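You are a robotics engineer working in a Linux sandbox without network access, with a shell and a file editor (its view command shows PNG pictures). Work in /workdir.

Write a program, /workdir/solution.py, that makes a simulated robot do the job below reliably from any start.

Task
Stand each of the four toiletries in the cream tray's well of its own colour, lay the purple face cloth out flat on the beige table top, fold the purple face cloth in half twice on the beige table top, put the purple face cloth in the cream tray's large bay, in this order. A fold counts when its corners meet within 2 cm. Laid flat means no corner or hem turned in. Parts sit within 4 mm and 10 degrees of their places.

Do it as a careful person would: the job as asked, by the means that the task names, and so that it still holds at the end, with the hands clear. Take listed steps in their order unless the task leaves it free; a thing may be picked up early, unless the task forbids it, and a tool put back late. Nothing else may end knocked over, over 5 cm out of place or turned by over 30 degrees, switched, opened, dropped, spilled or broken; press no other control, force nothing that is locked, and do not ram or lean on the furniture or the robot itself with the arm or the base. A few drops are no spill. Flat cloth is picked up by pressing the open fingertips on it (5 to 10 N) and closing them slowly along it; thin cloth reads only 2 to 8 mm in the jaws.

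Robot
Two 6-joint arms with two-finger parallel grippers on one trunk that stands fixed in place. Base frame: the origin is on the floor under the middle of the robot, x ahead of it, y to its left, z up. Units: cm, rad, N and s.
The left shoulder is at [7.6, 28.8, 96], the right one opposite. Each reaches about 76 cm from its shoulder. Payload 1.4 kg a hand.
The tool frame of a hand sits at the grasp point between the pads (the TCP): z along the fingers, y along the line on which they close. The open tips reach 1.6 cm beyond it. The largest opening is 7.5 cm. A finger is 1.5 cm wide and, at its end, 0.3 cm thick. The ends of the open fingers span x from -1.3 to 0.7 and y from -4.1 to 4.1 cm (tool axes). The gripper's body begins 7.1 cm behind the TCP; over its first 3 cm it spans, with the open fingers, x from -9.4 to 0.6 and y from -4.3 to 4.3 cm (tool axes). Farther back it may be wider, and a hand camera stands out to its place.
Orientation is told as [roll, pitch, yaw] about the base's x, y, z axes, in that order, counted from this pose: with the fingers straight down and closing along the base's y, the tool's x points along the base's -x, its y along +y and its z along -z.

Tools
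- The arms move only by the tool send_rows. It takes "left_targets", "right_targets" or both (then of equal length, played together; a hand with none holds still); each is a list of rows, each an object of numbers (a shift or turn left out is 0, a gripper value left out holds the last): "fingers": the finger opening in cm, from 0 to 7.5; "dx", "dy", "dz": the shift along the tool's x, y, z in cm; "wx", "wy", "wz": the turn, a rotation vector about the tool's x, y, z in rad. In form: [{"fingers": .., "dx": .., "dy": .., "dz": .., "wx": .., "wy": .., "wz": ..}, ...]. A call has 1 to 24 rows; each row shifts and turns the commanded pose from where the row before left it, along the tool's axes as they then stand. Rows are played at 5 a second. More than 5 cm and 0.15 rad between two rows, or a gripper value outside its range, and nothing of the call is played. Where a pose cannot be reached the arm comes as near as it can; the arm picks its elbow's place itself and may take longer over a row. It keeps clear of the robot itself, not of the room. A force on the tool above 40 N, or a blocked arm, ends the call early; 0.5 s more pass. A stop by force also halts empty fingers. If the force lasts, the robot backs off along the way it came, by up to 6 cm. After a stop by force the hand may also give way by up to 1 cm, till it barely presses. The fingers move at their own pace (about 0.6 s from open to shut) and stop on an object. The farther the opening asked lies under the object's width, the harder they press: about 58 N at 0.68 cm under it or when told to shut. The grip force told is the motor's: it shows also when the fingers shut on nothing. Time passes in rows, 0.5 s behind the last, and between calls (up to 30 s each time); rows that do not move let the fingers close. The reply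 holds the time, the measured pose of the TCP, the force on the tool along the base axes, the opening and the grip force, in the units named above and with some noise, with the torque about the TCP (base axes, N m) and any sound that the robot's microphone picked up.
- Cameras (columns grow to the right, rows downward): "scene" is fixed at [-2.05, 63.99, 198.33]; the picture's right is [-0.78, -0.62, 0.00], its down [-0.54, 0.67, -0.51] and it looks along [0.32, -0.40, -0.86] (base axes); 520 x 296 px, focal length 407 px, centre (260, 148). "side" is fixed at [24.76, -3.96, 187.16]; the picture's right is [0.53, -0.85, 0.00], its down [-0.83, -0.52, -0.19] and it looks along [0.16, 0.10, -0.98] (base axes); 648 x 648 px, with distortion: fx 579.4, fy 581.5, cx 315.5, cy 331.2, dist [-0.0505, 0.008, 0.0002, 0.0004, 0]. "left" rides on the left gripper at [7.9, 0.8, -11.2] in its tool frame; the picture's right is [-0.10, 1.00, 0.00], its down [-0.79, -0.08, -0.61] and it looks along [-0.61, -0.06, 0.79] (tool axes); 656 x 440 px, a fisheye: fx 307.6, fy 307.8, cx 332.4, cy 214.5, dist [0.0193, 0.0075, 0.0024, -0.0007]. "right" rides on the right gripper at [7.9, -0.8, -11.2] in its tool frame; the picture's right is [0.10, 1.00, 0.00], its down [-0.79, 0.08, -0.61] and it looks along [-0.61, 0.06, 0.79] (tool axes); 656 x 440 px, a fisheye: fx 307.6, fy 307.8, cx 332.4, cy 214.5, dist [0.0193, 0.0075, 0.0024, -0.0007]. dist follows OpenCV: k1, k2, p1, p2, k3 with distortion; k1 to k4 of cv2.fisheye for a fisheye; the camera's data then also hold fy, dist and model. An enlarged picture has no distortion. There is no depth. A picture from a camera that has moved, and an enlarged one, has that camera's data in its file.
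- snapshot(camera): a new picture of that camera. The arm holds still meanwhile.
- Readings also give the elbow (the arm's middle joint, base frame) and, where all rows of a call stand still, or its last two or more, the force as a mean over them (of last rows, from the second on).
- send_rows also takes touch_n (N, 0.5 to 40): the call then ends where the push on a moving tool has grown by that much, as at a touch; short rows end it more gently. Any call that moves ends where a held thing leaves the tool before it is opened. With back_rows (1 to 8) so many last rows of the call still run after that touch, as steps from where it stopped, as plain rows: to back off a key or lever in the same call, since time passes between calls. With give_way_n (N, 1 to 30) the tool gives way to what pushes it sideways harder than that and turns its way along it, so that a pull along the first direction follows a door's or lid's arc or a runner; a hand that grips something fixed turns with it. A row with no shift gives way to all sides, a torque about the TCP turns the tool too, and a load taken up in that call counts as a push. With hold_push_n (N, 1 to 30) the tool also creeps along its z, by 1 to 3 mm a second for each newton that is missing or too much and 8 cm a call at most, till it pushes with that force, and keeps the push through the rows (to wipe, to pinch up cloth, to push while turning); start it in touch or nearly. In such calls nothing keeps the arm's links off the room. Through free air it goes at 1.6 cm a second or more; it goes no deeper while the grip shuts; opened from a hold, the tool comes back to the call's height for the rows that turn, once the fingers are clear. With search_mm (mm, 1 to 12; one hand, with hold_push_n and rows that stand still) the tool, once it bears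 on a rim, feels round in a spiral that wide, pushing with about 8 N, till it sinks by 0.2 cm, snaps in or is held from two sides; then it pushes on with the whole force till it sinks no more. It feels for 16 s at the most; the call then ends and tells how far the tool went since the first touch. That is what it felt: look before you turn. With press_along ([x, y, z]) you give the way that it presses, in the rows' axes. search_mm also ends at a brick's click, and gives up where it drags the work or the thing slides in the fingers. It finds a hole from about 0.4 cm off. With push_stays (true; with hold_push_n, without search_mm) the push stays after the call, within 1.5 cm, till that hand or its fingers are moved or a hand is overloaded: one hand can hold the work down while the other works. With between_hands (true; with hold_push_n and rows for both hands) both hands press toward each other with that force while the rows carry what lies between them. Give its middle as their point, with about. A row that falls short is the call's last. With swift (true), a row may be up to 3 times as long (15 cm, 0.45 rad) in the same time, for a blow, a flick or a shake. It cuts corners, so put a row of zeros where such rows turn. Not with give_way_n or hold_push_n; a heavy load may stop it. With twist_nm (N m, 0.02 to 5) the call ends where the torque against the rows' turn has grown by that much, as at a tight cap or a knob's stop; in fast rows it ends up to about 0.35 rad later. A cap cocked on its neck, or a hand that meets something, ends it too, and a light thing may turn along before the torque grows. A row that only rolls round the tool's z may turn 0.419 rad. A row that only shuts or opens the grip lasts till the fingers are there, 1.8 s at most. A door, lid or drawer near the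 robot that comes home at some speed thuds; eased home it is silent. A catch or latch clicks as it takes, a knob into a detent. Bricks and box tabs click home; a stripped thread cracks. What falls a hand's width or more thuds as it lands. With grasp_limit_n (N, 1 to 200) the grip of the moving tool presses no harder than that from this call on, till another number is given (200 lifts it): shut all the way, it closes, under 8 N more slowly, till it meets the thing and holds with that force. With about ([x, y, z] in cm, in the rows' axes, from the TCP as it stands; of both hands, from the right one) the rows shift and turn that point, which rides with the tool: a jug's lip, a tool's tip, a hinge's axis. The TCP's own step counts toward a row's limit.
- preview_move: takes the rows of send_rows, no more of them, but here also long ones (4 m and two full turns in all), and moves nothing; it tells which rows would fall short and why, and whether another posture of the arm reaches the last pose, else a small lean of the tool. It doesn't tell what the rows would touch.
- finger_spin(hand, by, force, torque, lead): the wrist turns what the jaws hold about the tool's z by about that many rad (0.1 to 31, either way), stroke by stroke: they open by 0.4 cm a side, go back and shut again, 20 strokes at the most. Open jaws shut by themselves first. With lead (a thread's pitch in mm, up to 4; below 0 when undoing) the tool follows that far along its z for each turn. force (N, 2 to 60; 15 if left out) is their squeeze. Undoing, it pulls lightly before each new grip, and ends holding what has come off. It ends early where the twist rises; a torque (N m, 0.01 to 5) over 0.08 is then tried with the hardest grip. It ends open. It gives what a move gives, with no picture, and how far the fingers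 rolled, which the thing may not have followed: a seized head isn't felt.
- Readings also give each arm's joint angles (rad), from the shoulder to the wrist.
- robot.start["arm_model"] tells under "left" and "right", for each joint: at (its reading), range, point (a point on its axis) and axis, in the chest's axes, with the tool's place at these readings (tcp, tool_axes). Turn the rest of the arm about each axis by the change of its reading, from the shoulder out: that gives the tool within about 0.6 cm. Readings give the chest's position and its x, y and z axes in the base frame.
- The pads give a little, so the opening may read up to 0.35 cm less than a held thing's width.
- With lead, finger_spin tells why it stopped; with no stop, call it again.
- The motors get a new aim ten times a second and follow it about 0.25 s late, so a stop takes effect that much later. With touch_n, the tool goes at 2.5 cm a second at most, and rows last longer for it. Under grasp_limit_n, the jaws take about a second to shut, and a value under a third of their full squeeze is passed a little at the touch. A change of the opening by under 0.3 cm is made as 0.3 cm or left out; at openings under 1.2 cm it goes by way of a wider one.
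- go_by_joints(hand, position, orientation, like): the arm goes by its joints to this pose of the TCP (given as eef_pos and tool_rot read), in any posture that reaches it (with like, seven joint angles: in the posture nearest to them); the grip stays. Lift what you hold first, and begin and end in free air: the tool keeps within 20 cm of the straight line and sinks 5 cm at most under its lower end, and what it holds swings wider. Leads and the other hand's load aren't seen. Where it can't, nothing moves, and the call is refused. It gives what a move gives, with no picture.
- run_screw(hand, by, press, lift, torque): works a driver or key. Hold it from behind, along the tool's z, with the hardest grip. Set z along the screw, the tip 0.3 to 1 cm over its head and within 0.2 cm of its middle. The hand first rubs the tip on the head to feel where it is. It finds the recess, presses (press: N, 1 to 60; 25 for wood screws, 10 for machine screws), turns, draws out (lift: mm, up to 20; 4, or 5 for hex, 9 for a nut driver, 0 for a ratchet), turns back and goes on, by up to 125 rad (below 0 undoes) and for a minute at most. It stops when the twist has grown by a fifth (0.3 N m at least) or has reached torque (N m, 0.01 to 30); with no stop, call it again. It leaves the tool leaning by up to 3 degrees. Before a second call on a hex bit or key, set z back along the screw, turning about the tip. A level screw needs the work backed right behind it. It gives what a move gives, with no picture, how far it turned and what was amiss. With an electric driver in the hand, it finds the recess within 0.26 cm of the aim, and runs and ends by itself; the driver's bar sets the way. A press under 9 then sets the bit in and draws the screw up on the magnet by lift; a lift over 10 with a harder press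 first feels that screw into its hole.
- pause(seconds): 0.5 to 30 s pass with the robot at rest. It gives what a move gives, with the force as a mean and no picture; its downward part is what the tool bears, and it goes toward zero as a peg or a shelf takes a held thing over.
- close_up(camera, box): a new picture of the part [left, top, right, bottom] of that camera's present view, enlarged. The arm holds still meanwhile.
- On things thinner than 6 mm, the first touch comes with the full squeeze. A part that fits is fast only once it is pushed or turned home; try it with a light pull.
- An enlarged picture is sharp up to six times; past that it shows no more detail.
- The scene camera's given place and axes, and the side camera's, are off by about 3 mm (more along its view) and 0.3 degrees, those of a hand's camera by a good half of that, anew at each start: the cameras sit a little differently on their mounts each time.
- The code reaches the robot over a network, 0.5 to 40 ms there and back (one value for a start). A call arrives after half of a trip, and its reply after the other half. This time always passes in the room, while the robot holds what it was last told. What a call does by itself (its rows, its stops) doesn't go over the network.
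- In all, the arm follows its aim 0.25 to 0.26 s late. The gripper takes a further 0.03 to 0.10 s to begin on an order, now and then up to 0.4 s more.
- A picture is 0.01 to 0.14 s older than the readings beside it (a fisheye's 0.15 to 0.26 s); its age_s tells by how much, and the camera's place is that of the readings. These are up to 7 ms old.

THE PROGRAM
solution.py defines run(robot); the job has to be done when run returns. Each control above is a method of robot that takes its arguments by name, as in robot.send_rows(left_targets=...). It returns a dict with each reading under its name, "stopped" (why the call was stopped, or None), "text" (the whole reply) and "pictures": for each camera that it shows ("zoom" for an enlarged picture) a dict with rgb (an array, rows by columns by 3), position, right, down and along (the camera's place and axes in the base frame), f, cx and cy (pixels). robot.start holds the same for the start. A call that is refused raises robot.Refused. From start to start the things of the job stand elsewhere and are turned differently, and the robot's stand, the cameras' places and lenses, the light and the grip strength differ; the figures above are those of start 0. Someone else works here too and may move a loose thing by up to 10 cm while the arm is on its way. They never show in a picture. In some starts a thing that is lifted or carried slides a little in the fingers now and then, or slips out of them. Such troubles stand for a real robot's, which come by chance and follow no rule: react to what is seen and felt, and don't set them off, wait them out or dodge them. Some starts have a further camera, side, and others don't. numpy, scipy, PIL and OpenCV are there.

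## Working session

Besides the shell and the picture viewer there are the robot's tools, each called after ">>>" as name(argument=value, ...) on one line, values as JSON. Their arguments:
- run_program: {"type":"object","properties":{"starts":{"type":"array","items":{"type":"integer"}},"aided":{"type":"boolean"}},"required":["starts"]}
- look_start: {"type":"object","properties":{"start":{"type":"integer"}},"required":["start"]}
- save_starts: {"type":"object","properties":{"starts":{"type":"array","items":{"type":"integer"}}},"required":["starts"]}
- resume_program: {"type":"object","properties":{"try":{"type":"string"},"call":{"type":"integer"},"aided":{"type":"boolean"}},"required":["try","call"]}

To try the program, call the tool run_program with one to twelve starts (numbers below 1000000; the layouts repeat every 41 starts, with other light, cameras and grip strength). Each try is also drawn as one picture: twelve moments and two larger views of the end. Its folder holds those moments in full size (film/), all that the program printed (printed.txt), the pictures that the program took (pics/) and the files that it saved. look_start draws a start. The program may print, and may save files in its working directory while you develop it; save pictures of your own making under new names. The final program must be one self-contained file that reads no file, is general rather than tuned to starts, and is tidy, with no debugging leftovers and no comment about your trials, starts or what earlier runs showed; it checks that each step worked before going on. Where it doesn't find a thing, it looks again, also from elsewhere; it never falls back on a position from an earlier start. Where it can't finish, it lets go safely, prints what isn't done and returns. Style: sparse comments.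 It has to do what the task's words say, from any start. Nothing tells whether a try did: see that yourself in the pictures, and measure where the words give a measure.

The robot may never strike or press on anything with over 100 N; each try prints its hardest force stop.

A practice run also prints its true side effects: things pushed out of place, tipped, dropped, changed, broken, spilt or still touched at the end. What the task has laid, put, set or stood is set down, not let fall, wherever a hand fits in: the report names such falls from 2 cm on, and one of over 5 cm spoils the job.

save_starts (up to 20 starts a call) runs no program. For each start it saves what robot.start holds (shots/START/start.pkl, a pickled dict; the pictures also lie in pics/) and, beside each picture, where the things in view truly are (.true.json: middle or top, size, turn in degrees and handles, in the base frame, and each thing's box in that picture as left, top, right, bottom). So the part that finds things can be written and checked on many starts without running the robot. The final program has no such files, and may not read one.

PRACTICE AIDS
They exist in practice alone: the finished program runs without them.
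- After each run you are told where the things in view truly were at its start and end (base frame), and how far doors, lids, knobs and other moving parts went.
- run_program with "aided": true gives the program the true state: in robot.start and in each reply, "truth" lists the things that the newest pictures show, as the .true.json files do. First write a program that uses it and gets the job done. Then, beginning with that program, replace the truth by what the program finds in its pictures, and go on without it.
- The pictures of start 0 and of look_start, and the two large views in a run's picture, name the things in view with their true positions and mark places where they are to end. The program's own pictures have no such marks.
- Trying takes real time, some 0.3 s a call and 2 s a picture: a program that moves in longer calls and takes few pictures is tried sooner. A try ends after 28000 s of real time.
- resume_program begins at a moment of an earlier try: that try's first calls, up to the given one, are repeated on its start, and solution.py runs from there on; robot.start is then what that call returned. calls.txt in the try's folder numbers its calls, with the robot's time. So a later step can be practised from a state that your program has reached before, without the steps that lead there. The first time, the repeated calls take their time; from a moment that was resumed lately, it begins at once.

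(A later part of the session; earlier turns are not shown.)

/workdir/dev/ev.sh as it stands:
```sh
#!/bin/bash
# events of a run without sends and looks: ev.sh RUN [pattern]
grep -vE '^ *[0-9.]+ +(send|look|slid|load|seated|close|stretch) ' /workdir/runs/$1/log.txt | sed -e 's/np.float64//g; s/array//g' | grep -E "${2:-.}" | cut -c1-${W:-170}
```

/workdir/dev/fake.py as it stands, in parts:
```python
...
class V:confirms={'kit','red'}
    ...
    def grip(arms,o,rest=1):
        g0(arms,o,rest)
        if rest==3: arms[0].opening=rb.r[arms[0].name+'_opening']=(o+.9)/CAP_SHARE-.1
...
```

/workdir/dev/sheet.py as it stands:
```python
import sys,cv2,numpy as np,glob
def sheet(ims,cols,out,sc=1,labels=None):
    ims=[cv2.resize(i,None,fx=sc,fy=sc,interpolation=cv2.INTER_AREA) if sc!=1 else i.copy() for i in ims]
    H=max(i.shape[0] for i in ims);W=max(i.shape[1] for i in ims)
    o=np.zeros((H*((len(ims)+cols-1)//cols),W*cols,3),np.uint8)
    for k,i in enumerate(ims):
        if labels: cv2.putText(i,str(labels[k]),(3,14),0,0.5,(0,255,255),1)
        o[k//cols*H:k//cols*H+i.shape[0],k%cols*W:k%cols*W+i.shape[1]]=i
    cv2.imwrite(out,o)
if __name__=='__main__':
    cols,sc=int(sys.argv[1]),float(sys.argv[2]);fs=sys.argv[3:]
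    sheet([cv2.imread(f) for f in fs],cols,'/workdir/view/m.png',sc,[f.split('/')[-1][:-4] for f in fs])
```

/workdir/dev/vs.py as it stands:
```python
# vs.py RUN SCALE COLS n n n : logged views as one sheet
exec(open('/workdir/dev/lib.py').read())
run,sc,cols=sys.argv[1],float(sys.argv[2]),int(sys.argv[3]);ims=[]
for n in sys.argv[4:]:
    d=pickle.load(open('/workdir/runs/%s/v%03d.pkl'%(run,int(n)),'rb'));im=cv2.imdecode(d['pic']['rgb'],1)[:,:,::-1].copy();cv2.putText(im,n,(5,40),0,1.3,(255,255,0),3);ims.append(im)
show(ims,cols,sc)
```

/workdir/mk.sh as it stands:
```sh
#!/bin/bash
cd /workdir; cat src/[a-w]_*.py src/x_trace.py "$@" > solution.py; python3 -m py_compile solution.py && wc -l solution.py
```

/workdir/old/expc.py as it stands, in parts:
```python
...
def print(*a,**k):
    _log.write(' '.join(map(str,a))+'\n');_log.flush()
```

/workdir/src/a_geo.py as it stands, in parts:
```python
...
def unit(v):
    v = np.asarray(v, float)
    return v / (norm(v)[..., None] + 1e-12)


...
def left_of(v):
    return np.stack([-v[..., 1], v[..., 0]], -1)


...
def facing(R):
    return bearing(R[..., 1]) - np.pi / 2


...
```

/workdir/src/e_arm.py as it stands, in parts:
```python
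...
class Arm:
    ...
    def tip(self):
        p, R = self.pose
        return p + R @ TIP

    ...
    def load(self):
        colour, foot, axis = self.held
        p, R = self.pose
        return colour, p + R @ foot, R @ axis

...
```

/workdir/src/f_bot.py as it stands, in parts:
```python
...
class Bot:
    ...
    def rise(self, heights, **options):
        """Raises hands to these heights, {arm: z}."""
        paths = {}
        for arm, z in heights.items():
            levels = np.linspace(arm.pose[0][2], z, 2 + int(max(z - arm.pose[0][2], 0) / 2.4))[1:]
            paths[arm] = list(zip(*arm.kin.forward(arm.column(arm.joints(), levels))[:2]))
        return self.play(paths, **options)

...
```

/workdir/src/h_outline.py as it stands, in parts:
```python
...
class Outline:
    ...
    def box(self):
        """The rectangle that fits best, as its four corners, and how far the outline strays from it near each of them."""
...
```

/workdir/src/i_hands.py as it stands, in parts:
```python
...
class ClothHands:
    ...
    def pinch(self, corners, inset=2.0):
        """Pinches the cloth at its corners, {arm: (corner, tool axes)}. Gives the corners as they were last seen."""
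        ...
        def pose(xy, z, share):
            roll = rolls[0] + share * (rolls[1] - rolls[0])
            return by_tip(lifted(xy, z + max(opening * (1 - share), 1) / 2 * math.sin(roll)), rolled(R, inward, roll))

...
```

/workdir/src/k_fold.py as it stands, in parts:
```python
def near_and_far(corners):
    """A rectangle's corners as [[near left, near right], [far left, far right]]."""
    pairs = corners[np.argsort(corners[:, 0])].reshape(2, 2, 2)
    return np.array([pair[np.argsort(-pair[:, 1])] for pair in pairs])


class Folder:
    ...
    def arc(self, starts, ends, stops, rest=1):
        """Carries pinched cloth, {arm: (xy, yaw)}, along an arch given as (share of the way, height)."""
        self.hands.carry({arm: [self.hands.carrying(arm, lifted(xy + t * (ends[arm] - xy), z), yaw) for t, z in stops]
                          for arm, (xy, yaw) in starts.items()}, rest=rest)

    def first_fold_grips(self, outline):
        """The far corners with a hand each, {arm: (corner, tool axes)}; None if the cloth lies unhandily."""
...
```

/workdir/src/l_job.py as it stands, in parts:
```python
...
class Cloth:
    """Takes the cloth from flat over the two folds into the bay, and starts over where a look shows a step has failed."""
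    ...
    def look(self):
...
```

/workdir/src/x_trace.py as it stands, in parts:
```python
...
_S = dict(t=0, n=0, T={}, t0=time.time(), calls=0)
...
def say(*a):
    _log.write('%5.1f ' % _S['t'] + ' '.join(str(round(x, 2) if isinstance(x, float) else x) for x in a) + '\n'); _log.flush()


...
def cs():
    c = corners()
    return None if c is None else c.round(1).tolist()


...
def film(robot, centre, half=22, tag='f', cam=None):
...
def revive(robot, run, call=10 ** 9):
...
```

```bash
cd /workdir && cd runs/025_start5 && python3 ../../dev/sheet.py 5 0.85 c01_o.png c03_o.png c06_o.png c09_o.png c12_o.png c15_o.png c20_o.png c21_o.png c28_o.png c31_o.png; cd ../..; grep " shape" runs/025_start5/log.txt | cut -c1-120; for r in 6 21; do echo == $r; W=150 dev/ev.sh 025_start$r | sed -n '/BOTTLES/,$p' | head -${N:-44}; done
```

```text
244.9 shape 188 [10.85 14.64 20.64 27.45] [1.44 0.63 0.21 1.52] 0.35
271.7 shape 200 [16.26 17.32 28.57 29.15] [1.99 0.45 1.12 2.63] 0.54
301.4 shape 215 [29.08 29.37 29.9  29.95] [0.31 0.11 0.41 0.17] 1.02
330.9 shape 230 [26.31 29.39 29.5  30.09] [0.61 0.69 0.51 0.14] 0.96
363.8 shape 245 [23.93 26.14 28.66 30.01] [1.07 0.11 0.62 1.23] 0.85
393.4 shape 260 [29.6  29.69 29.83 30.18] [0.28 0.2  0.13 0.32] 1.03
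418.1 shape 275 [15.82 16.18 28.62 29.71] [0.21 0.37 0.41 0.51] 0.54
437.6 shape 287 [15.84 15.95 29.24 29.5 ] [0.16 0.41 0.4  0.55] 0.55
457.7 shape 299 [15.91 16.02 28.97 29.26] [0.34 0.46 0.36 0.44] 0.54
477.9 shape 312 [15.42 16.28 29.39 29.44] [0.18 0.51 0.15 0.81] 0.54
511.5 shape 327 [16.29 16.73 27.79 29.39] [0.09 0.16 1.3  3.04] 0.53
537.6 shape 343 [15.09 16.25 28.66 31.7 ] [1.01 2.24 0.06 1.44] 0.54
== 6
257.2 BOTTLES 155 {'blue': ([-0.3, -0.1], 74.4), 'orange': ([-0.1, -0.1], 74.4), 'pink': ([0.1, 0.1], 74.4), 'green': ([0.0, 0.1], 74.4)}
262.1 OUTLINE 1 seen 1.0 area 0.38 open 0.36 [[61.2, -25.7, 74.2], [68.8, -16.4, 74.3], [60.4, -35.8, 74.3], [46.8, -27.6, 74.4]] call 158
262.1 shape 158 [12.74 15.24 21.98 27.49] [1.07 1.39 0.73 3.02] 0.38
276.4  PINCH [('r', 0.23, [-0.1, -0.0, 74.2], [1.0, -0.0, 9.0], 3, 0)]
278.2 TROUBLE 165 the cloth has left the fingers 
285.6 OUTLINE 3 seen 1.0 area 0.4 open 0.38 [[61.2, -25.7, 74.2], [68.8, -16.4, 74.3], [60.5, -36.0, 74.3], [45.6, -27.9, 75.2]] call 170
285.6 shape 170 [12.47 17.15 22.56 28.22] [0.23 2.06 0.75 2.98] 0.4
299.8  PINCH [('r', 0.34, [-0.0, -0.0, 74.2], [0.0, -0.0, 8.0], 2, 0)]
309.6 OUTLINE 5 seen 1.0 area 0.59 open 0.58 [[55.9, -0.9, 74.3], [67.8, -10.3, 74.6], [41.0, -13.5, 75.2], [45.2, 14.7, 74.4]] call 182
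309.6 shape 182 [17.16 22.62 28.71 32.13] [2.6  1.23 0.9  0.21] 0.59
322.8  PINCH [('l', 0.39, [-0.3, -0.4, 74.0], [1.0, -1.0, 7.0], -23, 0), ('r', 0.44, [-0.2, 0.3, 74.2], [0.0, 0.0, 9.0], 24, 0)]
338.5 OUTLINE 8 seen 1.0 area 0.99 open 0.97 [[56.4, 16.7, 74.7], [57.7, -13.0, 74.4], [28.5, -14.3, 74.5], [27.7, 14.3, 74.9]] call 197
338.5 shape 197 [28.39 29.12 29.29 30.04] [0.11 0.29 0.19 0.23] 0.99
348.6  PINCH [('l', 0.23, [-0.1, -0.5, 74.2], [-2.0, 0.0, 6.0], -41, 15), ('r', 0.21, [0.4, 0.8, 74.5], [2.0, 1.0, 6.0], 49, 25)]
352.2  under left 11 shift [-0.78 -0.12] 0.68 true [[38.3, 13.8, 82.7], [39.5, -14.2, 80.8], [29.3, -14.9, 74.5], [27.9, 14.5, 74.9]]
352.2  under right 12 shift [ 0.39 -0.15] 0.93 true [[38.3, 13.8, 82.7], [39.3, -14.3, 80.8], [29.3, -14.9, 74.5], [27.9, 14.5, 74.9]]
354.9  laid [('l', [0.1, -0.3, 75.9]), ('r', [0.2, 0.0, 75.8])] [[30.3, 13.0, 76.0], [32.3, -15.1, 75.4], [27.7, -15.0, 74.7], [27.3, 14.2, 74.8]]
360.3 OUTLINE 13 seen 1.0 area 0.53 open 0.51 [[26.5, 13.5, 74.7], [25.4, -15.0, 74.3], [27.5, -15.4, 74.4], [27.1, 14.0, 74.5]] call 212
360.3 shape 212 [14.78 15.72 29.19 30.01] [0.24 0.2  0.28 0.72] 0.53
371.8  SCOOP right 0.68 shift 0.05 facing -2 lean 0 [-0. -3. 12.] [[26.7, 12.7, 74.7], [27.6, -15.9, 74.3], [29.7, -15.4, 74.7], [27.3, 13.3, 74.5]]
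375.4  under right 14 shift [-0.45 -0.51] 0.82 true [[26.7, 12.8, 74.7], [28.3, -0.4, 85.7], [30.3, 0.4, 84.6], [27.3, 13.3, 74.5]]
377.6  laid [('r', [-0.5, -0.2, 76.6])] [[26.7, 13.1, 74.7], [27.0, 8.2, 80.7], [29.3, 7.7, 78.8], [27.3, 13.6, 74.5]]
383.5 OUTLINE 15 seen 1.0 area 0.28 open 0.28 [[26.7, 13.1, 74.7], [26.0, 13.0, 75.6], [28.5, 10.9, 76.6], [27.3, 13.6, 74.5]] call 227
383.5 shape 227 [15.16 15.24 15.35 17.13] [1.04 0.66 1.05 0.68] 0.28
394.8  PINCH [('l', 0.36, [0.1, -0.1, 74.5], [-1.0, 1.0, 20.0], -40, 0)]
407.8 OUTLINE 17 seen 1.0 area 0.37 open 0.38 [[28.9, 9.6, 75.5], [36.7, -16.4, 75.6], [40.6, -17.3, 74.4], [26.6, 5.3, 75.0]] call 240
407.8 shape 240 [12.64 14.48 22.79 25.22] [0.1  1.47 0.95 0.15] 0.37
421.4  PINCH [('l', 0.36, [-0.5, -0.5, 74.1], [0.0, -1.0, 13.0], -43, 0), ('r', 0.73, [-0.1, 0.3, 74.5], [1.0, 1.0, 8.0], 29, 5)]
441.2 OUTLINE 20 seen 1.0 area 0.7 open 0.65 [[56.0, 16.3, 75.6], [45.2, -9.7, 75.3], [47.0, -21.5, 74.5], [36.7, 6.2, 74.7]] call 259
441.2 shape 259 [15.33 25.98 29.54 31.06] [0.61 0.21 1.53 0.38] 0.7
450.9  PINCH [('l', 0.0, [-0.1, -0.4, 74.2], [1.0, -1.0, 8.0], -37, 0), ('r', 0.39, [-0.2, 0.6, 74.1], [1.0, 1.0, 7.0], 14, 0)]
461.6  PINCH [('l', 0.29, [0.1, 0.0, 74.2], [0.0, -0.0, 9.0], -37, 0)]
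463.3 TROUBLE 271 the cloth has left the fingers 
468.9 OUTLINE 24 seen 1.0 area 0.68 open 0.66 [[54.8, 16.2, 75.6], [45.0, -10.2, 75.3], [45.4, -21.8, 75.1], [35.6, 4.9, 74.7]] call 277
468.9 shape 277 [16.22 25.02 29.72 29.87] [0.22 0.53 1.66 0.68] 0.68
478.1  PINCH [('l', 0.34, [0.1, -0.1, 74.1], [0.0, -0.0, 9.0], -39, 0), ('r', 0.39, [-0.3, 0.4, 74.1], [3.0, 1.0, 8.0], 14, 0)]
493.9 OUTLINE 27 seen 1.0 area 1.0 open 0.98 [[56.4, 14.1, 74.3], [56.9, -15.7, 74.3], [27.5, -14.5, 74.8], [27.6, 14.0, 74.5]] call 292
493.9 shape 292 [28.94 29.19 29.2  30.23] [0.25 0.45 0.58 0.2 ] 1.0
503.6  PINCH [('l', 0.0, [-0.2, -0.7, 74.3], [-3.0, 1.0, 7.0], -46, 20), ('r', 0.34, [0.0, 0.6, 74.4], [2.0, 1.0, 6.0], 44, 20)]
514.3  PINCH [('l', 0.31, [0.1, -0.3, 74.4], [-1.0, 0.0, 6.0], -46, 20)]
516.0 TROUBLE 304 the cloth has left the fingers 
521.0 OUTLINE 31 seen 1.0 area 1.02 open 1.0 [[57.7, 12.9, 74.3], [56.9, -16.0, 74.3], [28.1, -14.9, 74.7], [28.3, 14.5, 74.4]] call 309
521.0 shape 309 [29.21 29.68 29.85 30.03] [0.26 0.29 0.6  0.61] 1.02
530.9  PINCH [('l', 0.23, [-0.2, -0.4, 74.2], [-4.0, 1.0, 7.0], -47, 20), ('r', 0.36, [0.1, 0.6, 74.3], [1.0, 0.0, 7.0], 43, 20)]
== 21
189.3 BOTTLES 138 {'blue': ([-0.2, -0.1], 74.4), 'orange': ([-0.0, 0.0], 74.4), 'pink': ([0.1, 0.0], 74.4), 'green': ([0.2, 0.1], 74.4)}
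200.3 rim 143 0.23 [32.5   2.4  74.47] [32.38  2.35] {'red'}
207.3 OUTLINE 1 seen 1.0 area 0.4 open 0.38 [[59.7, 3.6, 74.2], [71.3, 5.1, 74.8], [51.6, -2.7, 74.3], [47.0, 10.4, 74.4]] call 150
207.3 shape 150 [13.72 18.43 18.74 29.26] [1.37 0.68 1.41 3.47] 0.4
221.2  PINCH [('l', 0.23, [-0.1, -0.3, 74.1], [1.0, -1.0, 7.0], -27, 5)]
234.2 OUTLINE 3 seen 1.0 area 0.59 open 0.57 [[56.8, 12.3, 74.3], [67.0, 7.7, 76.7], [41.1, 10.5, 74.3], [44.5, 31.9, 75.5]] call 163
234.2 shape 163 [16.2  19.65 26.3  39.33] [3.15 2.53 0.22 2.37] 0.59
246.8  PINCH [('l', 0.4, [0.2, -0.5, 74.2], [1.0, -0.0, 10.0], -1, 0), ('r', 0.65, [0.2, 0.5, 74.6], [1.0, 2.0, 6.0], 47, 15)]
266.1 OUTLINE 6 seen 1.0 area 0.73 open 0.7 [[49.0, 32.0, 74.3], [48.2, 3.1, 74.3], [28.8, 10.2, 74.3], [27.2, 32.9, 74.3]] call 178
266.1 shape 178 [21.6  22.31 27.26 30.14] [0.73 0.6  0.98 0.46] 0.73
275.0  PINCH [('l', 0.38, [-0.0, -0.5, 74.1], [1.0, -0.0, 9.0], 1, 0), ('r', 0.35, [0.1, 0.8, 74.5], [0.0, 0.0, 6.0], 40, 20)]
290.9 OUTLINE 9 seen 1.0 area 0.98 open 0.96 [[57.7, 34.5, 74.3], [57.4, 6.1, 74.3], [28.2, 6.7, 74.3], [30.7, 35.9, 74.3]] call 193
290.9 shape 193 [27.12 29.4  29.9  30.07] [0.19 0.75 1.08 0.17] 0.98
303.7  PINCH [('l', 0.38, [0.1, -0.6, 74.2], [-0.0, -0.0, 17.0], 10, 0), ('r', 0.5, [0.0, 0.3, 74.3], [1.0, 2.0, 8.0], 58, 0)]
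317.9 OUTLINE 12 seen 1.0 area 0.79 open 0.77 [[50.8, 35.4, 74.3], [50.0, 6.3, 74.3], [27.5, 5.9, 74.9], [27.1, 34.1, 74.3]] call 207
317.9 shape 207 [22.43 23.5  28.96 29.92] [0.63 0.28 0.06 0.35] 0.79
330.8  PINCH [('l', 0.65, [0.2, -0.5, 74.1], [2.0, -1.0, 8.0], 5, 0), ('r', 0.35, [0.3, 0.9, 74.7], [-1.0, -0.0, 4.0], 41, 30)]
346.7 OUTLINE 15 seen 1.0 area 0.89 open 0.87 [[57.7, 34.1, 74.5], [57.4, 5.8, 74.3], [33.0, 4.8, 74.7], [31.0, 34.3, 74.3]] call 222
346.7 shape 222 [25.02 26.79 29.27 30.38] [0.2  0.92 0.34 0.51] 0.89
356.3  PINCH [('l', 0.38, [0.2, -1.0, 74.1], [-0.0, -1.0, 19.0], 6, 0), ('r', 0.38, [0.3, 0.6, 74.3], [-1.0, -0.0, 8.0], 52, 5)]
375.9 OUTLINE 18 seen 1.0 area 0.76 open 0.75 [[50.2, 34.5, 74.4], [49.8, 5.6, 74.3], [27.4, 5.7, 74.7], [27.3, 34.2, 74.3]] call 237
375.9 shape 237 [22.04 22.24 29.19 29.89] [0.46 0.09 0.06 0.56] 0.76
384.3  PINCH [('l', 0.4, [0.3, -0.8, 74.1], [-1.0, -0.0, 22.0], 19, 0), ('r', 0.35, [0.1, -0.1, 74.3], [1.0, 1.0, 8.0], 58, 0)]
398.5 OUTLINE 21 seen 1.0 area 0.73 open 0.71 [[48.7, 34.8, 74.4], [48.6, 5.9, 74.3], [27.3, 5.5, 74.7], [26.8, 33.8, 74.3]] call 251
398.5 shape 251 [21.06 21.14 29.36 29.9 ] [0.47 0.28 0.22 0.47] 0.73
406.9  PINCH [('l', 0.4, [-0.1, -0.6, 74.1], [3.0, -0.0, 9.0], 5, 0), ('r', 0.35, [0.4, 0.9, 74.6], [2.0, 2.0, 4.0], 42, 25)]
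422.7 OUTLINE 24 seen 1.0 area 0.98 open 0.94 [[57.8, 33.8, 74.4], [57.4, 5.5, 74.3], [29.9, 4.9, 74.6], [29.4, 34.1, 74.3]] call 266
422.7 shape 266 [28.07 28.34 29.63 30.19] [0.63 0.61 0.29 0.56] 0.98
432.6  PINCH [('l', 0.28, [-0.3, -0.3, 74.4], [-1.0, -0.0, 7.0], -45, 20), ('r', 0.28, [0.2, 0.5, 74.8], [1.0, 0.0, 3.0], 45, 40)]
436.2  under left 27 shift [-0.44 -0.42] 0.77 true [[38.8, 33.1, 82.7], [40.1, 6.5, 82.0], [29.7, 4.9, 74.6], [29.6, 34.2, 74.3]]
436.2  under right 28 shift [-0.38  0.11] 0.85 true [[38.8, 33.1, 82.7], [40.1, 6.5, 82.0], [29.7, 4.9, 74.6], [29.6, 34.2, 74.3]]
439.1  laid [('l', [-0.1, -0.3, 76.0]), ('r', [0.1, 0.7, 76.0])] [[31.2, 33.2, 75.9], [32.6, 6.3, 74.9], [28.7, 4.9, 74.7], [29.3, 34.2, 74.3]]
444.0 OUTLINE 29 seen 1.0 area 0.54 open 0.52 [[28.6, 34.1, 75.3], [26.0, 6.0, 74.9], [28.8, 4.9, 74.5], [29.3, 34.1, 74.3]] call 281
444.0 shape 281 [15.49 15.63 29.74 30.29] [0.29 0.94 0.21 0.84] 0.54
460.2  SCOOP left 0.6 shift -0.1 facing -5 lean 0 [-1.  2. 12.] [[29.5, 34.5, 76.0], [26.2, 6.6, 74.9], [29.0, 5.5, 74.5], [30.3, 34.5, 74.4]]
463.5  under left 30 shift [-0.58  1.43] 0.74 true [[27.5, 15.1, 84.1], [26.2, 6.5, 74.9], [29.0, 5.5, 74.5], [31.7, 21.1, 81.7]]
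465.7  laid [('l', [-0.3, -0.3, 76.7])] [[26.2, 8.5, 78.2], [26.1, 6.2, 74.9], [28.8, 5.2, 74.4], [28.6, 12.8, 80.4]]
475.6 OUTLINE 31 seen 1.0 area 0.29 open 0.29 [[25.9, 7.4, 74.9], [26.1, 6.3, 75.0], [28.9, 5.2, 74.4], [25.4, 10.9, 75.9]] call 298
475.6 shape 298 [14.58 15.2  16.5  16.89] [0.68 1.39 0.34 0.82] 0.29
495.8  PINCH [('l', 0.65, [-0.1, -0.1, 74.4], [1.0, -0.0, 9.0], -34, 0)]
513.0 OUTLINE 33 seen 1.0 area 0.31 open 0.3 [[43.8, 11.2, 74.8], [39.2, 18.3, 76.5], [49.7, 20.3, 75.4], [43.8, 13.2, 74.3]] call 313
513.0 shape 313 [14.89 16.56 16.58 17.6 ] [2.9  0.23 0.44 1.74] 0.31
528.9  PINCH [('l', 0.47, [0.4, 0.6, 74.2], [-0.0, 1.0, 16.0], -25, 0)]
548.3 rim 330 0.23 [34.77  1.19 74.43] [34.63  1.15] {'red'}
```

View /workdir/view/m.png

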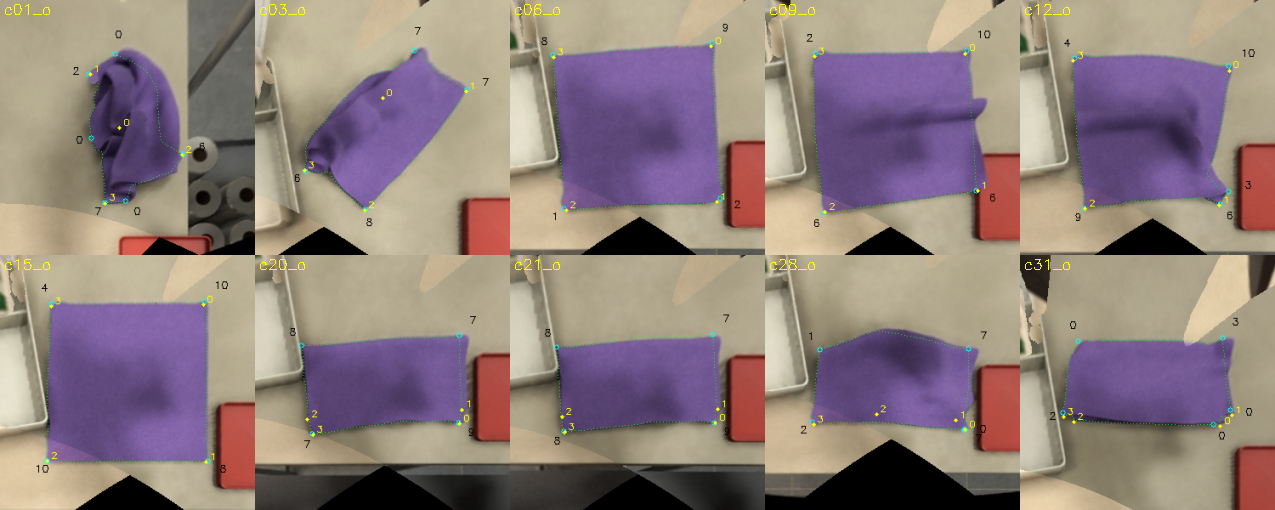

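```bash
cd /workdir && cat old/src_ctx4/y_fold.py | sed -n 1,75p | cut -c1-220; grep -vE " (send|look) " runs/019_start6/log.txt | cut -c1-260 | head -14
```

```text
def scoop(cloth, arm, edge, inward, pin, opening, extra, roll=0, roll2=None, parts=1, depth=1.5):
    bot, hands = cloth.bot, cloth.hands
    xy = edge + (pin - opening / 2) * inward
    R0 = hands.pinch_axes(arm, xy, bearing(inward) - np.pi / 2)[1]
    rolled = lambda r: turn(lifted(left_of(inward), 0) * -rad(r)) @ R0
    R = rolled(roll); up = opening / 2 * math.sin(rad(roll))
    hands.hover({arm: (xy, R)})
    bot.play({arm: [by_tip(lifted(xy, 78.5), R)]}, step=2.5, fingers=opening, rest=1)
    y = 0.022 * depth * (norm(xy - arm.kin.base) - 20) * unit(xy - arm.kin.base)
    bot.play({arm: [by_tip(lifted(xy, 75.4 + up), R), by_tip(lifted(xy, 74.4 + up), R), by_tip(lifted(xy - y, TABLE_Z + up - depth), R)]}, step=1.5, rest=1, press=True)
    def tips(): 
        p, R = arm.pose; return [((p + R @ (TIP + [0, s * arm.opening / 2, 0]) - lifted(edge, 74)) @ np.c_[lifted(inward, 0), UP]).round(2).tolist() for s in (-1, 1)]
    say('pressed', tips(), arm.force, corners().tolist()); shot(bot, arm, xy, half=9)
    for k in range(1, parts + 1):
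        t = k / parts; w = opening * (1 - t); r = roll + t * ((roll2 or roll) - roll)
        bot.play({arm: [by_tip(lifted(xy - y + inward * t * (opening / 2 + extra), TABLE_Z + max(w, 1) / 2 * math.sin(rad(r)) - depth), rolled(r))]}, step=2.5, fingers=w, rest=1 + (k == parts), press=True)
        say('scooped', arm.opening, tips(), arm.force, corners().tolist()); shot(bot, arm, xy, half=9)


def arc(cloth, ends, turns, *stops):
    hands = cloth.hands
    def at(t, z):
        return {arm: hands.carrying(arm, lifted(cloth.starts[arm][0] + (ends[arm] - cloth.starts[arm][0]) * t, z), cloth.starts[arm][1] + t * turns.get(arm, 0)) for arm in ends}
    stops = [at(*s) for s in stops]
    hands.carry({arm: [s[arm] for s in stops] for arm in ends}, step=2.5, rest=1)


def fold1(robot, cloth):
    bot, hands = cloth.bot, cloth.hands
    L, Rr = bot.arms
    o = cloth.look()
    C, _ = o.box()
    far = sorted(sorted(C, key=lambda c: -c[0])[:2], key=lambda c: -c[1]); near = sorted(sorted(C, key=lambda c: c[0])[:2], key=lambda c: -c[1])
    u = unit(far[0] + far[1] - near[0] - near[1]); v = left_of(u)
    spots, ends = {}, {}
    for arm, f, n, s in ((L, far[0], near[0], 1), (Rr, far[1], near[1], -1)):
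        xy = f - 1.15 * u - s * 1.15 * v
        spots[arm] = xy, hands.pinch_axes(arm, xy, -s * rad(45))[1]
        ends[arm] = n + 2.5 * u - s * 1.3 * v
    views = hands.hover(spots)
    for arm, f in zip(bot.arms, far):
        c = Outline([views[arm]], f, 16).nearest(f, 3)
        spots[arm] = spots[arm][0] + c.at - f, spots[arm][1]
    say('empty', hands.close_on(spots))
    say(corners())
    cloth.starts = {arm: (arm.tip[:2], facing(arm.pose[1])) for arm in bot.arms}
    arc(cloth, ends, {}, (0.05, 77), (0.2, 81), (0.4, 84.5), (0.55, 85), (0.7, 83), (0.85, 79.5))
    for a in bot.arms: keep(bot.look(a).raw[::2, ::2], 'h')
    arc(cloth, ends, {}, (0.95, 77.3), (1.0, 76))
    say('tips', [(a.tip, ends[a]) for a in bot.arms], corners())
    for a in bot.arms: keep(bot.look(a).raw[::2, ::2], 'h')
    hands.release(bot.arms)
    cloth.centre = np.array([38., 0])


def fold2(robot, cloth, pin, opening, stops, back, roll=(8, 14), extra=0.0):
    bot, hands = cloth.bot, cloth.hands
    L, Rr = bot.arms
    o = cloth.look()
    C, _ = o.box()
    right = np.mean(sorted(C, key=lambda c: c[1])[:2], 0); left = np.mean(sorted(C, key=lambda c: c[1])[2:], 0)
    v = unit(right - left)
    bot.park(Rr)
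    scoop(cloth, L, left, v, pin, opening, extra, *roll, 2)
    cloth.starts = {L: (L.tip[:2], facing(L.pose[1]))}
    ends = {L: right - back * v}
    for part in stops:
        arc(cloth, ends, {}, *part)
        say(corners().tolist())
    say('tips', L.tip, ends[L]); shot(bot, L, L.tip[:2] - 4 * v)
    bot.move(L, L.pose[0] + lifted(3.0 * v, 0), fingers=6.0, rest=2)
    say(corners().tolist()); shot(bot, L, L.tip[:2] - 5 * v)
    bot.rise([L], 7)
277.9 OUTLINE 1 seen 1.0 area 1.0 open 0.97 [[57.3, 15.4, 74.7], [57.4, -14.4, 74.4], [28.1, -14.4, 74.6], [28.2, 14.5, 74.4]]
287.3  PINCH [('l', 0.23, [-0.1, -0.6, 74.4], [-1.0, -0.0, 7.0], -45, 20), ('r', 0.34, [-0.0, 0.8, 74.5], [-0.0, 1.0, 6.0], 45, 20)]
287.3 empty []
287.3 [[ 56.2  13.6  74.6]
 [ 56.5 -12.6  74.3]
 [ 28.6 -14.6  74.6]
 [ 28.8  15.1  74.4]]
293.1 tips [(array([31.12, 12.92, 75.87]), array([31.03, 13.05])), (array([ 31.55, -13.17,  76.07]), array([ 31.29, -13.27]))] [[ 31.1  13.2  75.9]
 [ 31.5 -13.3  75.5]
 [ 27.2 -14.3  74.8]
 [ 28.3  15.   74.5]]
301.0 FOLDED 17
303.6 OUTLINE 6 seen 1.0 area 0.53 open 0.52 [[28.9, 14.2, 75.4], [28.4, -14.1, 76.0], [27.2, -14.4, 74.6], [28.4, 15.1, 74.5]]
303.6 box [[ 28.54  14.5 ]
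```

```bash
cd /workdir && awk '$1>=340 && $1<=384' runs/025_start6/log.txt | grep -E " look " | awk '{printf "%s:%s%s ", $1,$3,substr($4,1,1)}'; echo; python3 -c "
import pickle;d=pickle.load(open('runs/025_start6/v060.pkl','rb'));print(d['T']['purple face cloth'])"
```

```text
343.7:52l 343.7:53r 352.2:54l 352.2:55r 360.3:56l 360.3:57r 366.4:58r 375.4:59r 383.5:60l 383.5:61r 
{'name': 'purple face cloth', 'centre': [33.8, 5.6, 75.2], 'corners': [[41.2, -1.1, 75.1], [41.3, 13.2, 75.7], [26.0, 13.0, 75.6], [27.2, -1.9, 75.6]], 'top_z': 77.9, 'own_corners': [[26.7, 13.1, 74.7], [26.0, 13.0, 75.6], [28.5, 10.9, 76.6], [27.3, 13.6, 74.5]], 'lies_open': 0.28}
```

```bash
cd /workdir && python3 dev/vs.py 025_start6 0.75 3 54 55 57 58 59 60
```

```text
(no output)
```

View /workdir/view/m.png

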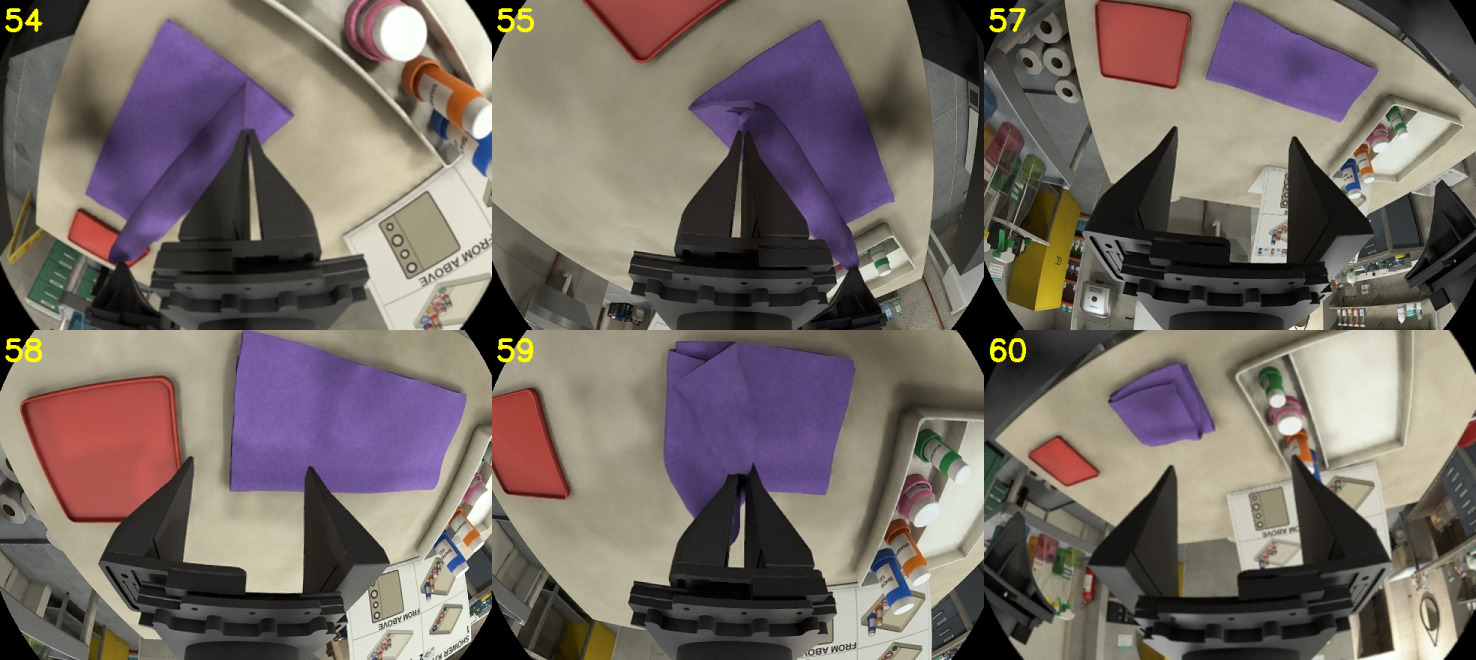

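```bash
cd /workdir
cat > src/y_lab.py <<'EOF'


def run(robot):
    bot = revive(robot, '025_start5', 260)
    cloth = Cloth(bot, np.array([43.5, -3.5])); hands, folder = cloth.hands, cloth.folder
    o = cloth.look(); grips = folder.first_fold_grips(o)
    near, far = near_and_far(o.box()[0]); ahead = unit((far - near).sum(0))
    def shot(tag):
        for cam in ('scene',):
            film(robot, bot.left.tip[:2] + [4, -2], 11, tag, cam)
        say(tag, [(a.tip.round(1).tolist(), a.opening) for a in bot.arms], cs(), _S['T']['purple face cloth']['corners'], _S['T']['purple face cloth']['top_z'])
    hands.pinch(grips, 1.6); shot('p')
    starts = {arm: (arm.tip[:2], facing(arm.pose[1])) for arm in bot.arms}
    ends = {arm: end + 3.5 * ahead - 1.3 * side * left_of(ahead) for arm, end, side in zip(bot.arms, near, (1, -1))}
    for stops in (((0.05, 77), (0.2, 81)), ((0.4, 84.5), (0.55, 85)), ((0.7, 83),), ((0.85, 79.5),), ((0.95, 77.3),), ((1.0, 76),)):
        folder.arc(starts, ends, stops); shot('a')
    for w in (1.2, 2.2, 3.5):
        bot.grip(bot.arms, w); shot('o')
    for z in (77.5, 79, 83):
        bot.rise({a: z - 0 + 1.5 for a in bot.arms}, step=2.5); shot('r')
    robot.pause(seconds=3); shot('e')
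EOF
./mk.sh src/y_lab.py
```

```text
2305 solution.py
```

>>> resume_program(try="025_start5", call=260, aided=true)

```text
start 5: the program ran to its end; ended at 428 s after 37 calls; force stops 0; side effects: none; picture: runs/026_start5/film.png
truly, at the start (base frame, cm): cream shower kit tray middle [46.2, 29.8, 75.7], turned 10.0 degrees; shower gel bottle middle [35.5, -25.5, 79.8], turned -88.0 degrees; shampoo bottle middle [35.3, -17.5, 79.3], turned -88.0 degrees; hand cream jar middle [27.3, -17.7, 76.9], turned -88.0 degrees; deodorant stick middle [27.5, -25.7, 78.1], turned -88.0 degrees; purple face cloth middle [59.6, -20.8, 75.9], its own corners [[60.1, -19.8, 74.3], [70.1, -14.3, 74.3], [55.0, -31.6, 74.3], [45.9, -17.1, 74.4]], 34% lying open; beige table top top [59.5, 28.0, 74.0], turned -90.0 degrees; cream tray's large bay top [42.0, 29.0, 74.4], turned 10.0 degrees; glass cleaner trigger middle [39.4, -48.6, 108.2], turned to -0.0 degrees (shut 0.0, open 20.0); glass cleaner spray middle [42.8, -49.0, 99.0], turned -6.0 degrees; descaler trigger middle [40.1, -59.2, 108.2], turned to -0.0 degrees (shut 0.0, open 20.0); descaler spray middle [43.4, -58.5, 99.0], turned 13.0 degrees; sanitiser trigger middle [52.4, -47.8, 108.2], turned to -0.0 degrees (shut 0.0, open 20.0); degreaser trigger middle [53.0, -57.6, 108.2], turned to -0.0 degrees (shut 0.0, open 20.0); sanitiser spray middle [55.8, -48.1, 99.0], turned -5.0 degrees; toilet gel bottle middle [44.7, -68.9, 97.4], turned 15.0 degrees
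truly, at the end (base frame, cm): cream shower kit tray middle [46.2, 29.8, 75.7], turned 10.0 degrees; shower gel bottle middle [54.1, 42.8, 79.8], turned 8.0 degrees; shampoo bottle middle [55.4, 35.2, 79.3], turned -24.0 degrees; hand cream jar middle [56.8, 27.7, 76.9], turned -9.0 degrees; deodorant stick middle [57.9, 20.2, 78.1], turned -14.0 degrees; purple face cloth middle [34.9, -3.4, 74.7], its own corners [[27.0, -17.7, 74.5], [30.0, -18.4, 74.3], [28.9, 10.9, 74.3], [25.4, 10.4, 74.9]], 55% lying open; beige table top top [59.5, 28.0, 74.0], turned -90.0 degrees; cream tray's large bay top [42.0, 29.0, 74.4], turned 10.0 degrees; red toiletry tray middle [31.6, -28.1, 74.6], turned -90.0 degrees; glass cleaner spray middle [42.8, -49.0, 99.0], turned -6.0 degrees; glass cleaner trigger middle [39.4, -48.6, 108.2], turned to -0.0 degrees (shut 0.0, open 20.0); sanitiser spray middle [55.8, -48.1, 99.0], turned -5.0 degrees; sanitiser trigger middle [52.4, -47.8, 108.2], turned to -0.0 degrees (shut 0.0, open 20.0); descaler spray middle [43.4, -58.5, 99.0], turned 13.0 degrees
truly, parts that move: glass cleaner trigger turns from 0 (shut) to 20 (open) degrees: -0 at the start, -0 to -0 on the way, -0 at the end; descaler trigger turns from 0 (shut) to 20 (open) degrees: -0 at the start, -0 to -0 on the way, -0 at the end; sanitiser trigger turns from 0 (shut) to 20 (open) degrees: -0 at the start, -0 to -0 on the way, -0 at the end; degreaser trigger turns from 0 (shut) to 20 (open) degrees: -0 at the start, -0 to -0 on the way, -0 at the end; bathroom cleaner trigger turns from 0 (shut) to 20 (open) degrees: -0 at the start, -0 to -0 on the way, -0 at the end; floor cleaner trigger turns from 0 (shut) to 20 (open) degrees: -0 at the start, -0 to -0 on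 the way, -0 at the end
```

```bash
cd /workdir; grep -E "^ *[0-9.]+ [paore] " runs/026_start5/log.txt | cut -c1-250; cd runs/026_start5; python3 ../../dev/sheet.py 5 0.7 $(ls c*_[paore].png | sed -n '2,3p;5,20p')
```

```text
409.1 p [([57.9, 9.5, 74.5], 0.33), ([57.3, -15.9, 74.4], 0.41)] [[57.2, -16.0, 74.2], [30.2, -18.7, 74.3], [30.2, 11.2, 74.5], [57.2, 9.8, 74.3]] [[58.2, -15.6, 74.7], [56.4, 10.7, 74.4], [30.2, 11.2, 74.5], [30.2, -18.7, 74.3]] 75.5
411.0 a [([52.7, 9.3, 80.3], 0.33), ([52.4, -15.9, 81.0], 0.37)] [[52.1, -16.1, 80.6], [30.2, -18.7, 74.3], [30.1, 11.2, 74.5], [52.0, 9.8, 80.1]] [[53.3, -15.7, 80.6], [51.3, 10.6, 80.7], [30.1, 11.2, 74.5], [30.2, -18.7, 74.3]] 81.8
412.8 a [([44.0, 9.5, 84.7], 0.33), ([43.5, -16.1, 84.6], 0.37)] [[43.3, -16.2, 84.2], [30.2, -18.6, 74.3], [29.9, 11.2, 74.5], [43.2, 9.9, 84.5]] [[45.2, -18.4, 74.5], [43.9, 11.5, 75.7], [29.9, 11.2, 74.5], [30.2, -18.6, 74.3]] 86.3
414.0 a [([40.3, 9.6, 82.7], 0.33), ([39.9, -16.1, 82.6], 0.37)] [[39.7, -16.3, 82.2], [30.2, -18.6, 74.3], [29.9, 11.2, 74.5], [39.6, 10.0, 82.5]] [[44.4, -18.4, 75.6], [43.9, 11.5, 75.5], [29.9, 11.2, 74.5], [30.2, -18.6, 74.3]] 84.3
415.4 a [([36.6, 9.7, 79.2], 0.33), ([36.3, -16.0, 79.3], 0.37)] [[36.0, -16.2, 78.9], [30.2, -18.6, 74.3], [29.9, 11.2, 74.5], [35.8, 10.2, 79.0]] [[43.6, -18.4, 74.7], [43.1, 11.5, 74.3], [29.9, 11.2, 74.5], [30.2, -18.6, 74.3]] 80.8
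416.6 a [([34.1, 9.6, 77.1], 0.33), ([33.6, -16.1, 77.2], 0.37)] [[33.4, -16.3, 76.8], [30.2, -18.6, 74.3], [29.7, 11.3, 74.5], [33.4, 10.2, 76.8]] [[43.3, -18.3, 75.3], [42.3, 11.6, 75.4], [29.7, 11.3, 74.5], [30.2, -18.6, 74.3]] 78.6
417.6 a [([33.0, 9.5, 76.0], 0.33), ([32.6, -16.1, 76.0], 0.37)] [[32.4, -16.3, 75.6], [30.0, -18.6, 74.3], [28.9, 11.1, 74.5], [32.3, 10.1, 75.8]] [[42.9, -18.1, 75.5], [41.3, 11.8, 75.5], [28.9, 11.1, 74.5], [30.0, -18.6, 74.3]] 77.5
419.3 o [([32.4, 10.4, 76.0], 1.18), ([32.3, -16.4, 75.9], 1.18)] [[32.4, -16.9, 75.6], [29.8, -18.1, 74.3], [28.9, 10.8, 74.3], [32.2, 11.0, 75.3]] [[42.7, -18.1, 75.4], [41.3, 11.8, 75.5], [28.9, 10.8, 74.3], [29.8, -18.1, 74.3]] 76.5
420.5 o [([32.3, 10.4, 76.1], 2.18), ([32.2, -16.7, 76.0], 2.18)] [[32.3, -17.2, 77.0], [29.8, -18.1, 74.3], [28.9, 10.8, 74.3], [32.2, 11.3, 75.4]] [[42.7, -18.1, 75.4], [41.3, 11.8, 75.5], [28.9, 10.8, 74.3], [29.8, -18.1, 74.3]] 77.0
421.7 o [([32.3, 10.4, 76.1], 3.51), ([32.2, -16.7, 76.0], 3.48)] [[31.9, -16.6, 77.7], [29.8, -18.1, 74.3], [28.9, 10.8, 74.3], [31.9, 10.6, 75.5]] [[42.7, -18.1, 75.4], [41.3, 11.8, 75.5], [28.9, 10.8, 74.3], [29.8, -18.1, 74.3]] 77.7
422.5 r [([32.2, 10.6, 77.1], 3.51), ([31.8, -16.7, 77.1], 3.48)] [[31.3, -16.9, 78.8], [29.9, -18.3, 74.3], [28.9, 10.9, 74.4], [32.0, 10.5, 76.6]] [[42.9, -18.1, 75.3], [41.3, 11.8, 75.5], [28.9, 10.9, 74.4], [29.9, -18.3, 74.3]] 78.8
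423.3 r [([32.4, 10.6, 79.0], 3.51), ([31.8, -16.7, 78.9], 3.48)] [[27.0, -17.7, 74.5], [30.0, -18.4, 74.3], [28.9, 10.9, 74.3], [25.4, 10.4, 74.9]] [[42.9, -18.1, 75.3], [41.4, 11.8, 75.5], [25.4, 10.4, 74.9], [27.0, -17.7, 74.5]] 75.9
424.3 r [([32.4, 10.8, 82.8], 3.51), ([31.9, -16.6, 82.9], 3.48)] [[27.0, -17.7, 74.5], [30.0, -18.4, 74.3], [28.9, 10.9, 74.3], [25.4, 10.4, 74.9]] [[42.9, -18.1, 75.3], [41.4, 11.8, 75.5], [25.4, 10.4, 74.9], [27.0, -17.7, 74.5]] 75.9
427.9 e [([32.4, 10.8, 82.8], 3.51), ([31.9, -16.6, 82.9], 3.48)] [[27.0, -17.7, 74.5], [30.0, -18.4, 74.3], [28.9, 10.9, 74.3], [25.4, 10.4, 74.9]] [[42.9, -18.1, 75.3], [41.4, 11.8, 75.5], [25.4, 10.4, 74.9], [27.0, -17.7, 74.5]] 75.9
```

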